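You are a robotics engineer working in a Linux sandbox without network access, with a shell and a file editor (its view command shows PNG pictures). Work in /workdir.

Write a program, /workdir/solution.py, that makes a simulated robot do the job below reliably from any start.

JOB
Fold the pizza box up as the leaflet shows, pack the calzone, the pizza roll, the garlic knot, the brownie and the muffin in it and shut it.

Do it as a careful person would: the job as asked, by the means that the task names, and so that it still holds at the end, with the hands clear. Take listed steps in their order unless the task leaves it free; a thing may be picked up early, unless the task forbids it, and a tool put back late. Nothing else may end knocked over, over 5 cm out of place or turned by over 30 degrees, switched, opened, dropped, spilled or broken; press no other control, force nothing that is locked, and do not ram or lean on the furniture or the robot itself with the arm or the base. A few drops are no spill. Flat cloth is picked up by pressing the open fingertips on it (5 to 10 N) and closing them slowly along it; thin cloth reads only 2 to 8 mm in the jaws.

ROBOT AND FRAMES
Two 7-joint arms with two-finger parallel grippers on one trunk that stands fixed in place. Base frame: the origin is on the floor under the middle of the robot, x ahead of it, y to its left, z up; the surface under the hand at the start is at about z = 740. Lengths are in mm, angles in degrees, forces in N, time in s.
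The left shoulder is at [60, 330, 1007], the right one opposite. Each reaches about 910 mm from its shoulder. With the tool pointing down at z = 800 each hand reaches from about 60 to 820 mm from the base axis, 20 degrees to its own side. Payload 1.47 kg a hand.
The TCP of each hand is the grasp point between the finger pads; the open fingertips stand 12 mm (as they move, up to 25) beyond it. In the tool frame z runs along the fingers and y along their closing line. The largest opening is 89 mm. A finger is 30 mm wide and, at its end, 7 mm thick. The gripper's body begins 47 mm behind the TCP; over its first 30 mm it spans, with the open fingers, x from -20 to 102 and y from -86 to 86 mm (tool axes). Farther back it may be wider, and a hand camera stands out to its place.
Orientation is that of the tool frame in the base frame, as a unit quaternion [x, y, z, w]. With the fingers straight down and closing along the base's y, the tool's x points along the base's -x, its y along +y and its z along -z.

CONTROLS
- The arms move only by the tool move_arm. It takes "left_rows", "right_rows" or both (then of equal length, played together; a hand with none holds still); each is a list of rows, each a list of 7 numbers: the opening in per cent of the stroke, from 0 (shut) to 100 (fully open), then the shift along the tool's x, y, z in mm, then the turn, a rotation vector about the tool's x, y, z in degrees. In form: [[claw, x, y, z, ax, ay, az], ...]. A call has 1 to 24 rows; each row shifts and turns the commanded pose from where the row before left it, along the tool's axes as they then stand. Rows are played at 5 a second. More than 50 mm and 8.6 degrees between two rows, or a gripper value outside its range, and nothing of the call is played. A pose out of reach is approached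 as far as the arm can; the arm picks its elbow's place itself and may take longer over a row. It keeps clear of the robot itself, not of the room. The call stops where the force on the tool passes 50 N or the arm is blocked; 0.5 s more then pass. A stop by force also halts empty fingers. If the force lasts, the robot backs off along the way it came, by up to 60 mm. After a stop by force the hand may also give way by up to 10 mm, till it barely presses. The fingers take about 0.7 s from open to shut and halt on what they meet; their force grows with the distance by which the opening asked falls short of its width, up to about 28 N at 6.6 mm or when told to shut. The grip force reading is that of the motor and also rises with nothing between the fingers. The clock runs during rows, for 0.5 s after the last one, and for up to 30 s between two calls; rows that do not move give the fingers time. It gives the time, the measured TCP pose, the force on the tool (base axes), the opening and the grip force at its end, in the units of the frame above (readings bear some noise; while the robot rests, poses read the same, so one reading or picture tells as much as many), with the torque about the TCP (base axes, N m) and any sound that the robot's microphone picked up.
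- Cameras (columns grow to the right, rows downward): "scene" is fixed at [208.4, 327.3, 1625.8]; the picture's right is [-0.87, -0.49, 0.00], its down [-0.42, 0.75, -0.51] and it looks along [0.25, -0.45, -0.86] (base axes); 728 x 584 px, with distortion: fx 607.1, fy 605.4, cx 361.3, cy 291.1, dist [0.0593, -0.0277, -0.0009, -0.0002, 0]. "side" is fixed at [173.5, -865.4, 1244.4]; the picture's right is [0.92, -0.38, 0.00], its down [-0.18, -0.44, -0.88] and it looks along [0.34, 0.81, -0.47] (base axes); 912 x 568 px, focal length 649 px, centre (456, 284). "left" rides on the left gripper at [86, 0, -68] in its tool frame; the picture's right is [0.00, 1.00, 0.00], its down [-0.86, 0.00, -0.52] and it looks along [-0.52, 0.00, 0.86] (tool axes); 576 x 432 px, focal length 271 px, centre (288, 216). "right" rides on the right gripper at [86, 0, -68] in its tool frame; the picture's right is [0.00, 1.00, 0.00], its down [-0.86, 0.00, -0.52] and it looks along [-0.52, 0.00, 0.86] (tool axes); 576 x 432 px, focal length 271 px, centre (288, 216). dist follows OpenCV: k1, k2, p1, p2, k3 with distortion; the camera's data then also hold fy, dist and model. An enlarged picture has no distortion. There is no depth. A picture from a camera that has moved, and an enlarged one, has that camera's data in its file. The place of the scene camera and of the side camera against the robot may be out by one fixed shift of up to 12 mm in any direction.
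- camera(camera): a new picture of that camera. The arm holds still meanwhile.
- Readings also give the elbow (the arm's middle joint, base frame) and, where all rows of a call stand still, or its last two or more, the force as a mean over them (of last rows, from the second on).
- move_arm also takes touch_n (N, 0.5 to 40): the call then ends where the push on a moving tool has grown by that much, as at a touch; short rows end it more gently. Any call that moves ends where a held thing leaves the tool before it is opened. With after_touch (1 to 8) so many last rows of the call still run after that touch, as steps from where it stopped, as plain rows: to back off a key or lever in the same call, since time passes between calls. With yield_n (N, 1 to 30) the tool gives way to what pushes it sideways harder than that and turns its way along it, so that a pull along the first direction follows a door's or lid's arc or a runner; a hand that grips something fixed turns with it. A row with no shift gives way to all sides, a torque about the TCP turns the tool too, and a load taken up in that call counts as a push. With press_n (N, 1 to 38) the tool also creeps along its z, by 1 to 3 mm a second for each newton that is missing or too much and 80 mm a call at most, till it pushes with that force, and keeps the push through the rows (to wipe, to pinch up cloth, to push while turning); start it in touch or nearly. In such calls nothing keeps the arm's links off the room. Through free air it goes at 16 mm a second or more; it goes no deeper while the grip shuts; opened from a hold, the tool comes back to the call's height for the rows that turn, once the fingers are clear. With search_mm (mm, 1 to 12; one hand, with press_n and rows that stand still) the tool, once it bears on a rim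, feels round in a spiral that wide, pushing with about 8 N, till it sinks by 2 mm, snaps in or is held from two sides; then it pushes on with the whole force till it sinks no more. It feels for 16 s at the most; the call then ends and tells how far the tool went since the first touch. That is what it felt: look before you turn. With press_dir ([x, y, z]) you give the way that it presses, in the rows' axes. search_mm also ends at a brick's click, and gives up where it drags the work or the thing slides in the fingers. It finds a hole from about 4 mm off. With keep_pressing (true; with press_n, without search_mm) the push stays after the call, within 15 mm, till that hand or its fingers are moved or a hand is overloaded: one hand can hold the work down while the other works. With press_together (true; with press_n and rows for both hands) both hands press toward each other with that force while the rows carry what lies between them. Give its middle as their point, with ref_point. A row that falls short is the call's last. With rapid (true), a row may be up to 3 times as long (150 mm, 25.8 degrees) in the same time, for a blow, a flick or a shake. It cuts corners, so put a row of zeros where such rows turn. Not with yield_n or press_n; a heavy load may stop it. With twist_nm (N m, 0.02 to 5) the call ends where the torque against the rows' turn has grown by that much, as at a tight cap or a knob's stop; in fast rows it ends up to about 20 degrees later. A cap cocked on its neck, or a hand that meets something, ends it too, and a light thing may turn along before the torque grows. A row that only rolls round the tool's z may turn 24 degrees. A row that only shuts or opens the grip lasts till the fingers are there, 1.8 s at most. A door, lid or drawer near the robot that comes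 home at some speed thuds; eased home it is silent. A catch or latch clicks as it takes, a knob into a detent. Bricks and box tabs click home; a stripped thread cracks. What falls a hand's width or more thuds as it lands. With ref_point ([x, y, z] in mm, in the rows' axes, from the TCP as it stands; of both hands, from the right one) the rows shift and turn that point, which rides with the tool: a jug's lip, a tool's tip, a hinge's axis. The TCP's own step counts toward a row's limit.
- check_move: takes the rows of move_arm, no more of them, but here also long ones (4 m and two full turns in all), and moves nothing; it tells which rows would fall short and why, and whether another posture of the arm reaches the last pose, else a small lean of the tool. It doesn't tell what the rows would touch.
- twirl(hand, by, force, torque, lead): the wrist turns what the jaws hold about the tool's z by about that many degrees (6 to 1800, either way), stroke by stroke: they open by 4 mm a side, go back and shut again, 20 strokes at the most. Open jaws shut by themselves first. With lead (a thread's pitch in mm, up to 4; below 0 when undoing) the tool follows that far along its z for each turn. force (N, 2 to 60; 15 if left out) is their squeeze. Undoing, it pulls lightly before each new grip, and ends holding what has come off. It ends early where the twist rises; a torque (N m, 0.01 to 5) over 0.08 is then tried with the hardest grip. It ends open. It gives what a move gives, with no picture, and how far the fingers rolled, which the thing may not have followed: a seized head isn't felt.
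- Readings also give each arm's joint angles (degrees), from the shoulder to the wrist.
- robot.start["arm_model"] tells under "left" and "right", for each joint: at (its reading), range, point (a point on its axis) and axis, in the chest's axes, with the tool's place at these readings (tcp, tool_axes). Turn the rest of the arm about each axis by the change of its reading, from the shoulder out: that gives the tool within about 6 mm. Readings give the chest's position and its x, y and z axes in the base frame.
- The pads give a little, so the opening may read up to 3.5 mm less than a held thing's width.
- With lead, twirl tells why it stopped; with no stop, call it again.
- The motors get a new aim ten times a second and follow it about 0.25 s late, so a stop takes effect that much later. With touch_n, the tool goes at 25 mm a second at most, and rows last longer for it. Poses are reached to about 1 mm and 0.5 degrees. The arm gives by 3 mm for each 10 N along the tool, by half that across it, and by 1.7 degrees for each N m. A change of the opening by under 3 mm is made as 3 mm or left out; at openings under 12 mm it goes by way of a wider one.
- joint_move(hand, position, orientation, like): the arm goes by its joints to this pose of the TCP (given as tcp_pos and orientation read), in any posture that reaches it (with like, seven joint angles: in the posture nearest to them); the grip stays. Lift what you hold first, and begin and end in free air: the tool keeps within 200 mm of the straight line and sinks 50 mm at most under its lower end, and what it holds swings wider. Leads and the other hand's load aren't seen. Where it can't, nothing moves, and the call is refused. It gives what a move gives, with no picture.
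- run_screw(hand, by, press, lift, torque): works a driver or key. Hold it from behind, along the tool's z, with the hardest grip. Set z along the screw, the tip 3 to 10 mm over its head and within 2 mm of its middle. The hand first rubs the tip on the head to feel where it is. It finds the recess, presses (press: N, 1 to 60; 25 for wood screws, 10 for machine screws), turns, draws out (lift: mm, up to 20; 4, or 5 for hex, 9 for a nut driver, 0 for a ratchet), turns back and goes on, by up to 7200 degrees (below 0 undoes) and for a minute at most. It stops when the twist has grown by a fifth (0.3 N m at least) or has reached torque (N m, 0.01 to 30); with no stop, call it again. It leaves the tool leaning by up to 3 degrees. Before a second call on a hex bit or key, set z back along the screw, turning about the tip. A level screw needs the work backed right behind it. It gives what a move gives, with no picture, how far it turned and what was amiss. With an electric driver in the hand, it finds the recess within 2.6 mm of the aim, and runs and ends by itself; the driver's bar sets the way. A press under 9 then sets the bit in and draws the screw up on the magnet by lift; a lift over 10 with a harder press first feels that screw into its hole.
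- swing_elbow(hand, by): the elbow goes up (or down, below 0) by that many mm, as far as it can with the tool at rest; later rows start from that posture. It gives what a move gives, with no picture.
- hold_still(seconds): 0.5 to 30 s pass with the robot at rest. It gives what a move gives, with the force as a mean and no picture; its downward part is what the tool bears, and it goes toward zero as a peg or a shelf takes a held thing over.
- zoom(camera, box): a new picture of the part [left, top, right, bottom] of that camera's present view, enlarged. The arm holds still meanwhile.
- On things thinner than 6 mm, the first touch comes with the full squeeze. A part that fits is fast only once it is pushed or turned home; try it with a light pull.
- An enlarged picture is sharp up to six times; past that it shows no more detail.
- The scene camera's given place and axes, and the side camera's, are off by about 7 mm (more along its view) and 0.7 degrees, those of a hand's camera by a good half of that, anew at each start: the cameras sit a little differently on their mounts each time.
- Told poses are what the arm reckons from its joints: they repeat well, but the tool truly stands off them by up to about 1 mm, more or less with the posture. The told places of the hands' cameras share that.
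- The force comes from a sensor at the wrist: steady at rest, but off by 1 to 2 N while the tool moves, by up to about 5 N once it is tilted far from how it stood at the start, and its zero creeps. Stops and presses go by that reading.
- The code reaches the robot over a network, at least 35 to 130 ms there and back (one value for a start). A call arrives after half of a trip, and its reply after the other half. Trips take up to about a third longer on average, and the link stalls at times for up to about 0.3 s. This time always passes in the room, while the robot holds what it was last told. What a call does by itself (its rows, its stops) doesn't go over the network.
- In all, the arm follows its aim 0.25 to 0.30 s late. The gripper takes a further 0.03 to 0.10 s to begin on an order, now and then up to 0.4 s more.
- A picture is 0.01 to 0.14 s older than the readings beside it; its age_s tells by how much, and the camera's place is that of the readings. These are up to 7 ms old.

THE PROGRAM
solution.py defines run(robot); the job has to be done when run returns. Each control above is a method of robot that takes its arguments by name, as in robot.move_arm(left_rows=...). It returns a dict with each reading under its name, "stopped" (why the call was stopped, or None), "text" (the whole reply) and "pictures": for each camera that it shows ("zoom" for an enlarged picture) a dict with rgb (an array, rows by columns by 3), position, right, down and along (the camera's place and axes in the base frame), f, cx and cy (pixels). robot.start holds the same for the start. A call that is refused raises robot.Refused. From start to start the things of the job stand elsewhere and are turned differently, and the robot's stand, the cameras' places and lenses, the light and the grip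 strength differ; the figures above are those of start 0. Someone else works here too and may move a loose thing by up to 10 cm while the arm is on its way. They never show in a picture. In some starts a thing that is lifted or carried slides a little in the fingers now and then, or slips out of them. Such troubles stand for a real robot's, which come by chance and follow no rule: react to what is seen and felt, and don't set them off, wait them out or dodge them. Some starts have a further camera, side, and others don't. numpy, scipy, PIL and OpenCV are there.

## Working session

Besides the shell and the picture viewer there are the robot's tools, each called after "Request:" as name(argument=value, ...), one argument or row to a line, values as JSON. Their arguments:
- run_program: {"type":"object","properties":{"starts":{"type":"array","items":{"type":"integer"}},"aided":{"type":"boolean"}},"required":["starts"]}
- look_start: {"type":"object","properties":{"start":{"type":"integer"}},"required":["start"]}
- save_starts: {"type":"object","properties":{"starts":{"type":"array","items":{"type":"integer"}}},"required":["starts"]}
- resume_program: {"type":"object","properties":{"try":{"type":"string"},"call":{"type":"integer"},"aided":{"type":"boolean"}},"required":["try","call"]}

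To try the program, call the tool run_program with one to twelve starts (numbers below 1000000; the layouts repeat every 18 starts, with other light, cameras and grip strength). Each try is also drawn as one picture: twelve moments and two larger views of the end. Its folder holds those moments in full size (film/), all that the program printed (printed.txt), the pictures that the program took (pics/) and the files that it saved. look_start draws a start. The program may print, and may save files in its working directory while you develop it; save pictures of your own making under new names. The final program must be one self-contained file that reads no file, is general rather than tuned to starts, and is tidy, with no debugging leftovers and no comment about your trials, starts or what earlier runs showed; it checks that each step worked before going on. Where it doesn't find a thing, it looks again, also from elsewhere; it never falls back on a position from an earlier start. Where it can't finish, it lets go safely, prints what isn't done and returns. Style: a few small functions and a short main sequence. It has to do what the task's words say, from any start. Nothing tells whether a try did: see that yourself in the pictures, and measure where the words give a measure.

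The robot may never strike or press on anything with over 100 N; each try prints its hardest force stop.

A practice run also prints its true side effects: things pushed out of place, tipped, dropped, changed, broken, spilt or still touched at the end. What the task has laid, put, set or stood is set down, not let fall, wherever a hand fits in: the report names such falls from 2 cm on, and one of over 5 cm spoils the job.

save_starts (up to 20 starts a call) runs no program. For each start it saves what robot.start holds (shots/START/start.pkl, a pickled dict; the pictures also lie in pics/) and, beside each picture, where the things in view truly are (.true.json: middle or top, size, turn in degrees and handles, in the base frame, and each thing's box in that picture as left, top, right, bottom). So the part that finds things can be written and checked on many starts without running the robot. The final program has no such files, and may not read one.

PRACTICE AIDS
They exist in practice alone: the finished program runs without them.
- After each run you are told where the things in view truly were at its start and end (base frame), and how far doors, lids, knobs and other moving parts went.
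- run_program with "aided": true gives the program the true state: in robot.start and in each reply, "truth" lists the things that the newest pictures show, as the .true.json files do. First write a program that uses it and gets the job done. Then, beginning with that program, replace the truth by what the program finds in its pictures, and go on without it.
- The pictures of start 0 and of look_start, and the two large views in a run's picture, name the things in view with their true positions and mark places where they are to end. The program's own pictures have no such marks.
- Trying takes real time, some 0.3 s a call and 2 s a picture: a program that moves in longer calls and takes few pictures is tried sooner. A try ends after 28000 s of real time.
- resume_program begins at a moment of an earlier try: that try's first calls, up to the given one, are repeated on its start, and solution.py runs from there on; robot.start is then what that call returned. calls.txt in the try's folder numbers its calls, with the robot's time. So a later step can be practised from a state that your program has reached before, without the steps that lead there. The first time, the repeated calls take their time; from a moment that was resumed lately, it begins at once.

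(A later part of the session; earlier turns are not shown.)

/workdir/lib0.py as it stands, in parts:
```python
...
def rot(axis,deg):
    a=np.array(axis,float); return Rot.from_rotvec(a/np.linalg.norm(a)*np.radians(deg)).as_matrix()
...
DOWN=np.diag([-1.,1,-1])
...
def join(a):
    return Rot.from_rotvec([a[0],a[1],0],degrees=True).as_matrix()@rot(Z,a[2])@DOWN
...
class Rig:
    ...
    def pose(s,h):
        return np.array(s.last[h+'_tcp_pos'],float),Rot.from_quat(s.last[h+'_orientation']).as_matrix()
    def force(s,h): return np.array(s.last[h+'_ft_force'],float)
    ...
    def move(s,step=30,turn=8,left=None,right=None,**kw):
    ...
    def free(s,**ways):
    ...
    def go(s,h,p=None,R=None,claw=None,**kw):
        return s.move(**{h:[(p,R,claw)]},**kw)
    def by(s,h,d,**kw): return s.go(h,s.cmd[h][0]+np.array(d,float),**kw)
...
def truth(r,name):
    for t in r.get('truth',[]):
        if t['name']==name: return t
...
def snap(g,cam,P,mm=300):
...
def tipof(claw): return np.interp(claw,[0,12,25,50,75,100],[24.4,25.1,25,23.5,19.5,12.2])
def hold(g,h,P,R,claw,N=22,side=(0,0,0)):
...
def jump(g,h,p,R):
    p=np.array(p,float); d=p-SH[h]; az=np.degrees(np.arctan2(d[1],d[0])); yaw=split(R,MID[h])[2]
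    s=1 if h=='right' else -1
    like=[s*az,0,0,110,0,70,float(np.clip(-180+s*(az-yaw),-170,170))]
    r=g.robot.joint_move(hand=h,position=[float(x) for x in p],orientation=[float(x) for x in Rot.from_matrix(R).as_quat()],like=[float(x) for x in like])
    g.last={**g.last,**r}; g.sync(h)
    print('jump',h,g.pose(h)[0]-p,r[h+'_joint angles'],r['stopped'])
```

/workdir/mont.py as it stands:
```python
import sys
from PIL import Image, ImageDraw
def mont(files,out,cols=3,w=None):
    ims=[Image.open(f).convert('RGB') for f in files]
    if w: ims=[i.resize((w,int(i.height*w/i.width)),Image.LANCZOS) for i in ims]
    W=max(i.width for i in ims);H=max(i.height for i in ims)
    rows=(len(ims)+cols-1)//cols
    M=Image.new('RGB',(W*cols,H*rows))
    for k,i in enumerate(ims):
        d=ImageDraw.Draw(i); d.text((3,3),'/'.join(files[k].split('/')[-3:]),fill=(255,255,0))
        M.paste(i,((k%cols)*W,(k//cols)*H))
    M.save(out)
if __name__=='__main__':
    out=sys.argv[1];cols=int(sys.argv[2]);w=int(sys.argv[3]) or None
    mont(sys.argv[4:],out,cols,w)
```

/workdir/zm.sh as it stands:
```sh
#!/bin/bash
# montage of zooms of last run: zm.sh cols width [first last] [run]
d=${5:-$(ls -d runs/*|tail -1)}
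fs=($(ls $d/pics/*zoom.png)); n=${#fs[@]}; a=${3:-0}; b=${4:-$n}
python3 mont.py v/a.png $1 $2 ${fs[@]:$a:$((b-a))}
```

View /workdir/v/a.png

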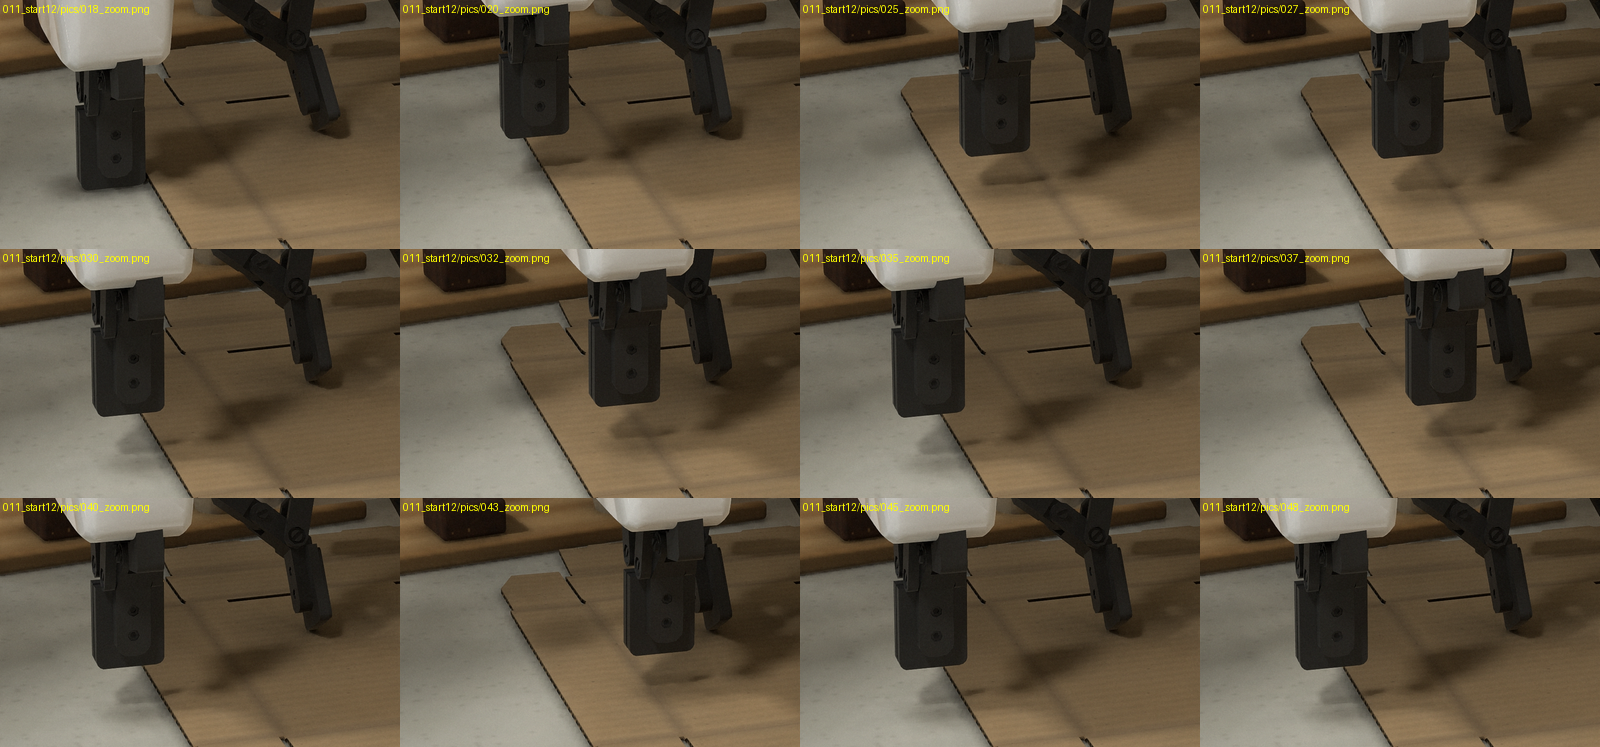

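```bash
cd /workdir
cat > e7.py <<'EOF'
def run(robot):
    g=Rig(robot)
    b=truth(robot.start,'pizza box'); yaw=b['yaw']-180; C=np.array([*b['centre'][:2],740.]);B=rot(Z,yaw)
    W=lambda *p:C+B@p
    def sh(tag,h='right'):
        print(tag,B.T@(g.pose(h)[0]-C),'e',B.T@(g.pose(h)[0]-g.cmd[h][0]),'F',B.T@g.force(h),'L',B.T@g.force('left'))
    def look():
        r=snap(g,'side',W(-100,0,20),200); C[:2]=truth(r,'pizza box')['centre'][:2]; return truth(r,'pizza box right side')['now']
    Rl=B@join([-25,0,270]); Rr=B@join([0,0,0])
    jump(g,"left",[400,200,950],join([0,0,270])); jump(g,"right",[350,-200,950],DOWN)
    g.free(left=[(W(0,80,130),Rl,0)],right=[(W(-152,0,100),Rr,0)])
    g.go('right',W(-152,0,40)); g.go('right',W(-152,0,18),touch_n=2,step=4); z0=g.cmd['right'][0][2]-740
    hold(g,'left',W(0,0,9),Rl,0,24,side=B@[4,0,0])
    def corner(u,z,tilt):
        R=B@join([0,-tilt,0]); return (W(u,0,z)-R@[-15,0,z0],R)
    for pre,tl in ((7,15),(9,15),(9,0),(11,15)):
        g.go('right',W(-152,0,z0+8),Rr); g.go('right',W(-152,0,z0-1)); sh('down')
        g.go('right',W(-145+pre-1,0,z0-0.5),step=3); sh('push')
        arc=lambda a,p,t:corner(-130+p+41*(1-np.cos(np.radians(a))),2+41*np.sin(np.radians(a)),t)
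        g.move(right=[arc(3,pre+1,0),arc(10,pre+3,tl*.5),arc(16,pre+3,tl),arc(22,pre+2,tl)],step=6); sh('22')
        if look()>10: break
        g.by('right',B@[-30,0,0])
    g.move(right=[arc(30,8,tl),arc(36,7,tl)],step=6); sh('36')
    look()
    for u in (-118,-112,-106):
        g.go('right',W(u,-30,50),Rr,step=6); sh(str(u))
    look()
    for u in (-102,-94,-86,-78):
        g.go('right',W(u,-40,52),step=3); sh(str(u)); look()
        g.go('right',W(-140,-40,52),step=10); look()
    robot.hold_still(seconds=10); look()
EOF
cat lib0.py e7.py > solution.py
```

```text
(no output)
```

Request:
run_program(
  starts=[12],
  aided=true,
)

```text
start 12: the program ran to its end; ended at 86 s after 59 calls; force stops 1, the hardest at 50 N; side effects: pizza box is still touched; picture: runs/012_start12/film.png
truly, at the start (base frame, mm): pizza box middle [486.0, -98.0, 741.0], turned 175.0 degrees; calzone middle [319.0, 189.0, 764.0], turned -85.0 degrees; pizza box inside top [486.0, -99.0, 743.0], turned 175.0 degrees; pizza roll middle [420.0, 201.0, 763.0], turned -85.0 degrees; garlic knot middle [522.0, 210.0, 763.0], turned -85.0 degrees; brownie middle [375.0, 125.0, 763.0], turned -85.0 degrees; muffin middle [477.0, 133.0, 766.0], turned -85.0 degrees; pizza box front wall middle [497.0, 18.0, 741.0], turned to -0.0 degrees (shut 90.0, open 0.0); pizza box right side middle [376.0, -87.0, 741.0], turned to 0.0 degrees (shut 90.0, open 0.0); pizza box wall top middle [499.0, 43.0, 741.0], turned to 0.0 degrees (shut 90.0, open 0.0); pizza box right front ear middle [387.0, 30.0, 741.0], turned to -0.0 degrees (shut 90.0, open 0.0); bread board middle [423.0, 165.0, 746.0], turned -85.0 degrees; pizza box inner wall middle [501.0, 67.0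, 741.0], turned to 0.0 degrees (shut 90.0, open 0.0); pizza box left side middle [596.0, -108.0, 741.0], turned to 0.0 degrees (shut 90.0, open 0.0); pizza box back wall middle [475.0, -213.0, 741.0], turned to -0.0 degrees (shut 90.0, open 0.0); pizza box left front ear middle [607.0, 10.0, 741.0], turned to -0.0 degrees (shut 90.0, open 0.0)
truly, at the end (base frame, mm): pizza box middle [528.0, -102.0, 741.0], turned 177.0 degrees; calzone middle [319.0, 189.0, 764.0], turned -85.0 degrees; pizza box inside top [528.0, -104.0, 743.0], turned 177.0 degrees; pizza roll middle [420.0, 201.0, 763.0], turned -85.0 degrees; garlic knot middle [522.0, 210.0, 763.0], turned -85.0 degrees; brownie middle [375.0, 125.0, 763.0], turned -85.0 degrees; muffin middle [477.0, 133.0, 766.0], turned -85.0 degrees; pizza box right side middle [417.0, -97.0, 742.0], turned to 1.2 degrees (shut 90.0, open 0.0); pizza box right back ear middle [412.0, -212.0, 742.0], turned to 0.2 degrees (shut 90.0, open 0.0); pizza box front wall middle [533.0, 14.0, 742.0], turned to 0.1 degrees (shut 90.0, open 0.0); pizza box right front ear middle [423.0, 21.0, 742.0], turned to 0.0 degrees (shut 90.0, open 0.0); pizza box wall top middle [534.0, 38.0, 742.0], turned to -0.0 degrees (shut 90.0, open 0.0); pizza box back wall middle [523.0, -218.0, 741.0], turned to 0.0 degrees (shut 90.0, open 0.0); pizza box left side middle [638.0, -107.0, 742.0], turned to 0.2 degrees (shut 90.0, open 0.0); pizza box inner wall middle [535.0, 63.0, 742.0], turned to -0.0 degrees (shut 90.0, open 0.0); pizza box left front ear middle [644.0, 11.0, 742.0], turned to 0.0 degrees (shut 90.0, open 0.0)
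truly, parts that move: pizza box front wall turns from 90 (shut) to 0 (open) degrees: -0 at the start, -0 to 0.1 on the way, 0.1 at the end; pizza box right side turns from 90 (shut) to 0 (open) degrees: 0 at the start, 0 to 1.2 on the way, 1.2 at the end; pizza box wall top turns from 90 (shut) to 0 (open) degrees: 0 at the start, 0 to 0 on the way, -0 at the end; pizza box right front ear turns from 90 (shut) to 0 (open) degrees: -0 at the start, -0 to -0 on the way, 0 at the end; pizza box inner wall turns from 90 (shut) to 0 (open) degrees: 0 at the start, 0 to 0 on the way, -0 at the end; pizza box left side turns from 90 (shut) to 0 (open) degrees: 0 at the start, 0 to 0.2 on the way, 0.2 at the end; pizza box back wall turns from 90 (shut) to 0 (open) degrees: -0 at the start, -0 to -0 on the way, 0 at the end; pizza box left front ear turns from 90 (shut) to 0 (open) degrees: -0 at the start, -0 to -0 on the way, 0 at the end
ped in row 3 (left hand): the force on the tool passed its limit at 50 N (the readings are from after the stop); the commanded pose is now the measured one
22 [-144.6   -1.3   25. ] e [0. 0. 0.] F [-0.3 -0.1  1.1] L [-1.   0.5  1.6]
    ([490.0, -99.0, 741.0], 176.0, 0) {'right side': 1.2}
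down [-151.4    0.3   24.9] e [0.6 0.3 0.9] F [-1.  -1.6  3.4] L [-0.   0.3  1.1]
push [-136.4    0.7   25. ] e [0.6 0.7 0.5] F [-1.9  0.   0.9] L [0.6 0.1 1.9]
22 [-136.5   -0.2   37.3] e [ 0.5 -0.2 -0.3] F [ 0.6  0.5 -1.4] L [0.1 0.2 2.3]
    ([503.0, -101.0, 741.0], 175.0, 0) {'right side': 1.0}
down [-151.     0.9   24.9] e [1.  0.9 0.9] F [ 0.3 -0.1  1.9] L [-0.1 -0.   2.6]
push [-138.7    0.3   24.9] e [-1.7  0.3  0.4] F [-4.8 -0.2  3.2] L [1.4 0.4 2.1]
22 [-130.3    1.    42.2] e [ 0.7  1.  -0.2] F [-0.1  0.1 -0.2] L [0.7 0.1 2.5]
    ([514.0, -102.0, 741.0], 176.0, 0) {'right side': 1.1}
down [-151.     1.    24.8] e [1.  1.  0.8] F [-0.6 -0.4  2.8] L [0.3 0.1 2.6]
push [-136.6    0.5   25.1] e [-1.6  0.5  0.6] F [-4.7 -0.1  2.9] L [1.5 0.3 2.5]
22 [-134.9    0.9   38. ] e [0.1 0.9 0.4] F [ 0.3  0.4 -1. ] L [0.4 0.5 2.9]
    ([529.0, -102.0, 741.0], 177.0, 0) {'right side': 1.2}
36 [-136.     1.2   45.7] e [ 0.1  1.2 -0.7] F [ 0.5  0.3 -1.1] L [-0.1  0.4  3.1]
    ([529.0, -102.0, 741.0], 177.0, 0) {'right side': 1.2}
-118 [-117.2  -29.3   49.4] e [ 0.8  0.7 -0.6] F [ 0.3  0.2 -0.2] L [-0.6  0.2  3.3]
-112 [-111.4  -28.8   50. ] e [0.6 1.2 0. ] F [-0.1 -0.  -0.2] L [-0.3  0.3  3. ]
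-106 [-105.4  -29.1   49.9] e [ 0.6  0.9 -0.1] F [-0.1 -0.  -0.1] L [-0.5  0.5  3. ]
    ([529.0, -102.0, 741.0], 177.0, 0) {'right side': 1.2}
-102 [-100.9  -38.7   51.9] e [ 1.1  1.3 -0.1] F [-0.1 -0.   0. ] L [-0.3  0.4  3.1]
    ([529.0, -102.0, 741.0], 177.0, 0) {'right side': 1.2}
    ([529.0, -102.0, 741.0], 177.0, 0) {'right side': 1.2}
-94 [-92.9 -38.7  51.8] e [ 1.1  1.3 -0.2] F [-0.   0.1 -0.1] L [-1.1 -0.3  2.3]
    ([529.0, -102.0, 741.0], 177.0, 0) {'right side': 1.2}
    ([529.0, -102.0, 741.0], 177.0, 0) {'right side': 1.2}
-86 [-84.7 -39.3  51.4] e [ 1.3  0.7 -0.6] F [0.1 0.1 0. ] L [-1.1 -0.1  2.9]
    ([529.0, -102.0, 741.0], 177.0, 0) {'right side': 1.2}
    ([529.0, -102.0, 741.0], 177.0, 0) {'right side': 1.2}
-78 [-77.8 -38.3  51. ] e [ 0.2  1.7 -1. ] F [-6.   0.2  1.3] L [ 5.2 -0.9  1. ]
    ([529.0, -102.0, 741.0], 177.0, 0) {'right side': 1.2}
    ([528.0, -102.0, 741.0], 177.0, 0) {'right side': 1.2}
    ([528.0, -102.0, 741.0], 177.0, 0) {'right side': 1.2}
```

```bash
cd /workdir; ./zm.sh 4 400
```

```text
(no output)
```

View /workdir/v/a.png

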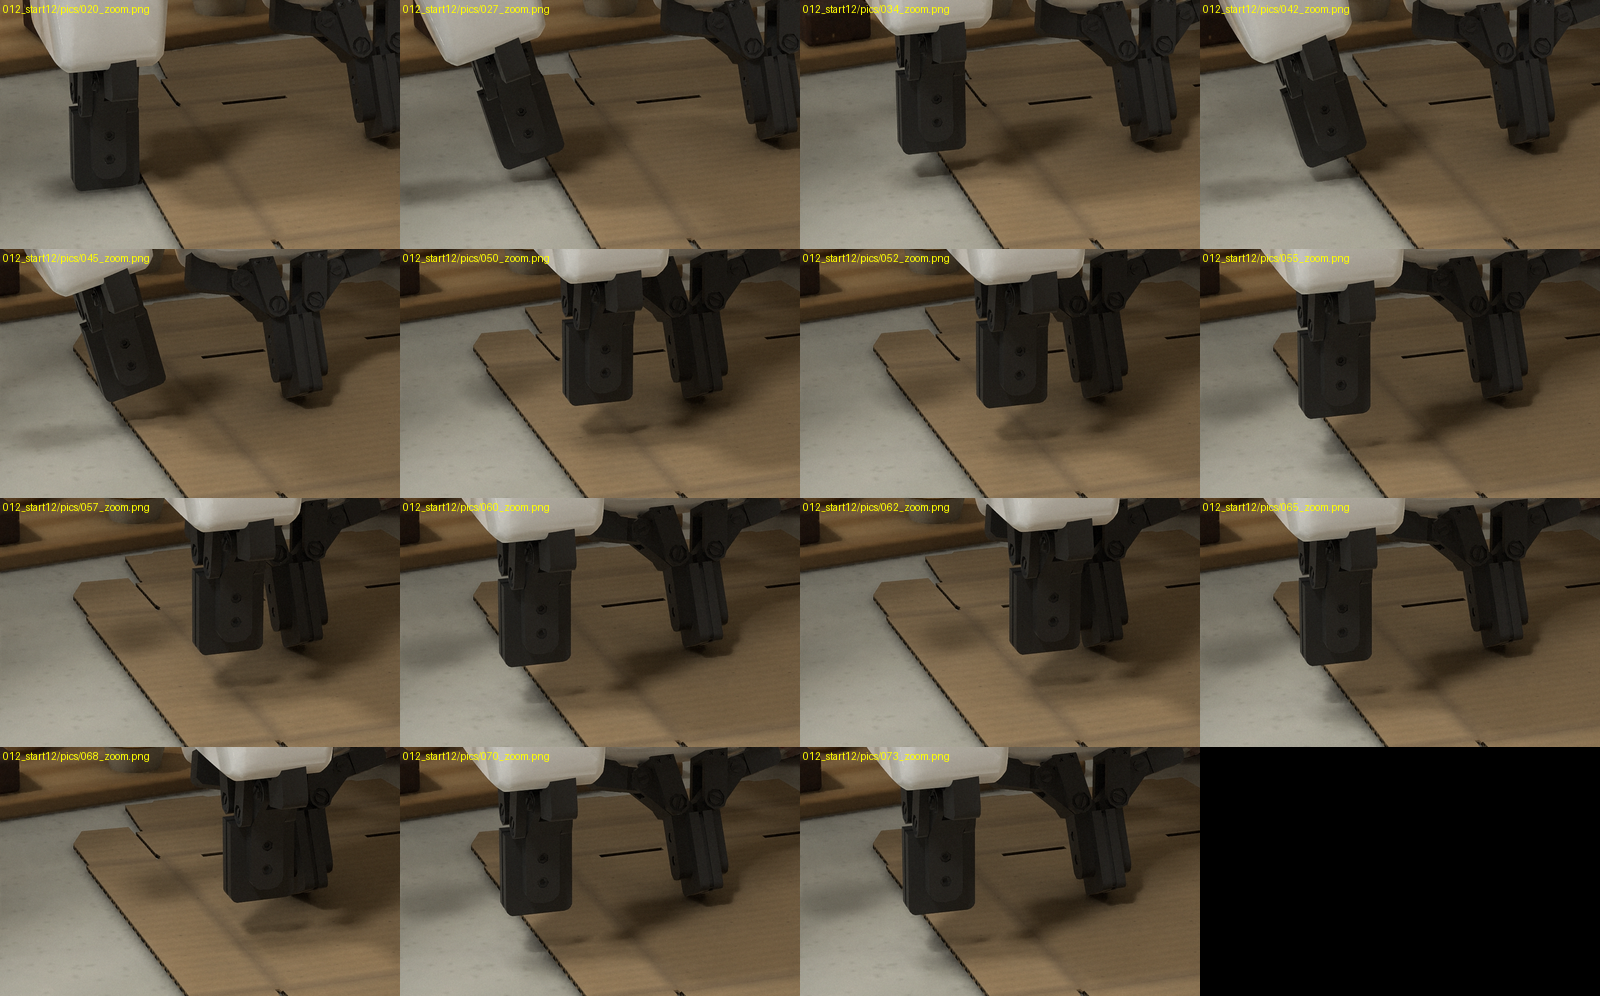

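```bash
cd /workdir; d=$(ls -d runs/*|tail -1); head -11 $d/printed.txt | cut -c1-200; grep -n -i -E "stop|force" runs/009_start3/calls.txt | head
```

```text
jump left [ 0.3 -0.1  0.2] [4.7, -20.1, 15.0, 139.3, 6.0, 60.2, 105.8] None
jump right [-0.4  0.  -0.1] [44.3, -31.0, -18.1, 147.1, -10.5, 62.8, -146.5] None
TXT 
SHORT left [-0.3  0.4 -2. ] 0.3 [12.0, 17.9, 22.1, 117.6, 26.2, 37.0, 97.7]
hold [ 0.6 -1.3 16.6] [ 3.9 -4.  12.8]
hold [ 0.1  0.6 21.3] [ 5.4 -3.6 15.8]
hold [ 1.1  1.6 22.7] [ 6.8 -4.  16.9]
down [-152.3   -0.3   24.7] e [-0.3 -0.3  0.7] F [0.7 0.3 1.5] L [ 0.8  1.2 22.7]
push [-145.6    0.3   25. ] e [-6.6  0.3  0.5] F [-14.1   1.7   7.7] L [ 1.3  0.8 22.2]
STOP stopped in row 3 (left hand): the force on the tool passed its limit at 50 N (the readings are from after the stop); the commanded pose is now the measured one
22 [-144.6   -1.3   25. ] e [0. 0. 0.] F [-0.3 -0.1  1.1] L [-1.   0.5  1.6]
```

```bash
cd /workdir
cat >> lib0.py <<'EOF'
def pad(P,R,claw,side):
    """TCP such that the inner tip edge of finger on tool side*y is at P"""
    return np.array(P,float)-R@[0,side*claw*0.887/2,tipof(claw)]
EOF
cat > e8.py <<'EOF'
def run(robot):
    g=Rig(robot)
    b=truth(robot.start,'pizza box'); yaw=b['yaw']-180; C=np.array([*b['centre'][:2],740.]);B=rot(Z,yaw)
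    W=lambda *p:C+B@p
    def sh(tag,h='right'):
        print(tag,B.T@(g.pose(h)[0]-C),'e',B.T@(g.pose(h)[0]-g.cmd[h][0]),'F',B.T@g.force(h),g.last['right_gripper_width'],'L',B.T@g.force('left'),g.last['left_gripper_width'])
    def look():
        r=snap(g,'side',W(60,0,20),280); t=truth(r,'pizza box left side'); return t and t['now']
    Rl=B@join([0,-2.2,270]); Rr=B@join([0,5,-270])
    jump(g,"left",[300,100,950],join([0,0,270])); jump(g,"right",[500,-200,950],join([0,0,-270]))
    # both have tool y = -u (right, yaw -270) / +u (left, yaw 270)
    print(B.T@Rl[:,1],B.T@Rr[:,1])
    g.free(left=[(pad(W(-134,0,20),Rl,100,-1),Rl,100)],right=[(pad(W(134,0,20),Rr,60,-1),Rr,60)])
    g.go('right',pad(W(134,0,-5),Rr,60,-1),touch_n=2,step=4); sh('rt'); dz=(g.cmd['right'][0]-pad(W(134,0,0),Rr,60,-1))[2]
    g.go('left',pad(W(-134,0,-5),Rl,100,-1),touch_n=2,step=4); sh('lt','left')
    g.by('left',B@[0,0,-1.5]);  g.by('left',B@[5,0,0]); sh('lt','left')
    P=lambda u,z,R=Rr:(pad(W(u,0,z+dz),R,60,-1),R)
    for pre in (6,10,14):
        g.move(right=[P(136,5),P(136,-1)]); sh('down')
        g.move(right=[P(130-pre,-0.5)],step=3); sh('push')
        for a in (3,7,11,15,20,25):
            g.move(right=[P(130-pre-41*(1-np.cos(np.radians(a))),1+41*np.sin(np.radians(a)))],step=6); sh(str(a))
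            if abs(g.force('right')).max()<1: break
        if look()>8: break
EOF
cat lib0.py e8.py > solution.py
```

```text
(no output)
```

Request:
run_program(
  starts=[16],
  aided=true,
)

```text
start 16: the program ran to its end; ended at 28 s after 16 calls; force stops 0; side effects: pizza box is still touched; pizza box right side is still touched; pizza box left side is still touched; picture: runs/013_start16/film.png
truly, at the start (base frame, mm): pizza box middle [397.0, -127.0, 741.0], turned 165.0 degrees; calzone middle [320.0, 193.0, 764.0], turned -93.0 degrees; pizza box inside top [397.0, -129.0, 743.0], turned 165.0 degrees; pizza roll middle [422.0, 191.0, 763.0], turned -93.0 degrees; garlic knot middle [524.0, 186.0, 763.0], turned -93.0 degrees; brownie middle [368.0, 122.0, 763.0], turned -93.0 degrees; muffin middle [470.0, 117.0, 766.0], turned -93.0 degrees; dishtowel middle [677.0, 156.0, 768.0], its own corners [[634.0, 176.0, 741.0], [664.0, 237.0, 766.0], [632.0, 220.0, 768.0], [717.0, 38.0, 754.0]], 16% lying open; pizza box right side middle [291.0, -98.0, 741.0], turned to 0.0 degrees (shut 90.0, open 0.0); pizza box back wall middle [367.0, -239.0, 741.0], turned to -0.0 degrees (shut 90.0, open 0.0); bread board middle [420.0, 155.0, 746.0], turned -93.0 degrees; pizza box right back ear middle [260.0, -209.0, 741.0], turned to 0.0 degrees (shut 90.0, open 0.0); pizza box left side middle [504.0, -157.0, 741.0], turned to 0.0 degrees (shut 90.0, open 0.0); pizza box front wall middle [428.0, -16.0, 741.0], turned to -0.0 degrees (shut 90.0, open 0.0); pizza box right front ear middle [322.0, 16.0, 741.0], turned to -0.0 degrees (shut 90.0, open 0.0); pizza box wall top middle [435.0, 8.0, 741.0], turned to 0.0 degrees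 (shut 90.0, open 0.0)
truly, at the end (base frame, mm): pizza box middle [395.0, -128.0, 746.0], turned 164.0 degrees; calzone middle [320.0, 193.0, 764.0], turned -93.0 degrees; pizza box inside top [394.0, -129.0, 748.0], turned 164.0 degrees; pizza roll middle [422.0, 191.0, 763.0], turned -93.0 degrees; garlic knot middle [524.0, 186.0, 763.0], turned -93.0 degrees; brownie middle [368.0, 122.0, 763.0], turned -93.0 degrees; muffin middle [470.0, 117.0, 766.0], turned -93.0 degrees; pizza box right side middle [289.0, -98.0, 742.0], turned to 4.2 degrees (shut 90.0, open 0.0); pizza box left side middle [501.0, -157.0, 757.0], turned to 11.8 degrees (shut 90.0, open 0.0); pizza box right back ear middle [258.0, -209.0, 742.0], turned to 0.0 degrees (shut 90.0, open 0.0); pizza box left front ear middle [532.0, -44.0, 757.0], turned to -0.0 degrees (shut 90.0, open 0.0); pizza box left back ear middle [470.0, -268.0, 757.0], turned to 0.0 degrees (shut 90.0, open 0.0); pizza box right front ear middle [320.0, 15.0, 742.0], turned to 0.0 degrees (shut 90.0, open 0.0); pizza box back wall middle [364.0, -239.0, 747.0], turned to 1.1 degrees (shut 90.0, open 0.0); pizza box front wall middle [426.0, -16.0, 746.0], turned to 0.1 degrees (shut 90.0, open 0.0); pizza box wall top middle [433.0, 8.0, 746.0], turned to -0.0 degrees (shut 90.0, open 0.0)
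truly, parts that move: pizza box right side turns from 90 (shut) to 0 (open) degrees: 0 at the start, 0 to 4.2 on the way, 4.2 at the end; pizza box back wall turns from 90 (shut) to 0 (open) degrees: -0 at the start, -0 to 1.1 on the way, 1.1 at the end; pizza box right back ear turns from 90 (shut) to 0 (open) degrees: 0 at the start, 0 to 0 on the way, 0 at the end; pizza box left side turns from 90 (shut) to 0 (open) degrees: 0 at the start, 0 to 11.8 on the way, 11.8 at the end; pizza box front wall turns from 90 (shut) to 0 (open) degrees: -0 at the start, -0 to 0.1 on the way, 0.1 at the end; pizza box right front ear turns from 90 (shut) to 0 (open) degrees: -0 at the start, -0 to -0 on the way, 0 at the end; pizza box wall top turns from 90 (shut) to 0 (open) degrees: 0 at the start, 0 to 0 on the way, -0 at the end; pizza box inner wall turns from 90 (shut) to 0 (open) degrees: 0 at the start, 0 to 0 on the way, 0 at the end
jump left [-0.2  0.3 -0.2] [11.2, -30.0, 29.3, 144.3, 15.9, 63.4, 119.8] None
jump right [-0.2  0.3 -0.1] [22.1, -0.9, -5.6, 120.9, -0.2, 60.1, 106.5] None
[ 1. -0.  0.] [-1.  -0.   0.1]
TXT 
rt [110.   -0.2  25.3] e [0. 0. 0.] F [ 0.  -0.1  0.4] 52.8 L [ 0.1 -0.2  0.4] 88.7
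lt [-89.3  -0.2  14.4] e [0. 0. 0.] F [0.2 0.3 1.7] 52.8 L [0.2 0.3 1.7] 88.7
lt [-85.4  -0.4  13.8] e [-1.1 -0.2  0.9] F [-1.9 -0.2  3.9] 52.8 L [-1.9 -0.2  3.9] 88.7
down [111.8   0.   24.8] e [0.4 0.  0.5] F [-0.1 -1.1  1.9] 52.8 L [-1.8 -0.1  3.8] 88.7
push [104.7  -0.2  26.2] e [ 5.3 -0.2  1.4] F [ 9.1  0.6 -0.1] 54.3 L [-6.7  0.4  5.5] 89.1
3 [104.3  -0.2  29.9] e [ 5.  -0.2  1.5] F [ 9.5  0.6 -0.8] 54.7 L [-7.3  0.4  5.8] 89.1
7 [104.1  -0.3  31.9] e [ 5.  -0.3  0.6] F [ 8.9 -0.2 -1.3] 54.3 L [-7.7  0.7  6.1] 89.1
11 [103.6  -0.4  35.2] e [ 5.  -0.4  1.1] F [ 9.6  0.6 -1.2] 54.7 L [-8.   0.8  6.4] 89.1
15 [103.2  -0.6  37.6] e [ 5.2 -0.6  0.7] F [ 9.7 -0.2 -1.4] 54.7 L [-8.6  1.   7.1] 89.1
20 [102.6  -0.4  41. ] e [ 5.7 -0.4  0.7] F [10.9  0.2 -1.3] 54.7 L [-9.1  1.1  7.9] 89.1
25 [102.   -0.5  44.8] e [ 6.5 -0.5  1.2] F [11.5  0.4 -1.7] 54.7 L [-9.3  1.4  8.1] 89.1
    ([395.0, -128.0, 746.0], 164.0, 3) {'right side': 4.2, 'left side': 11.8, 'back wall': 1.1}
```

```bash
cd /workdir; ./zm.sh 3 500
```

```text
(no output)
```

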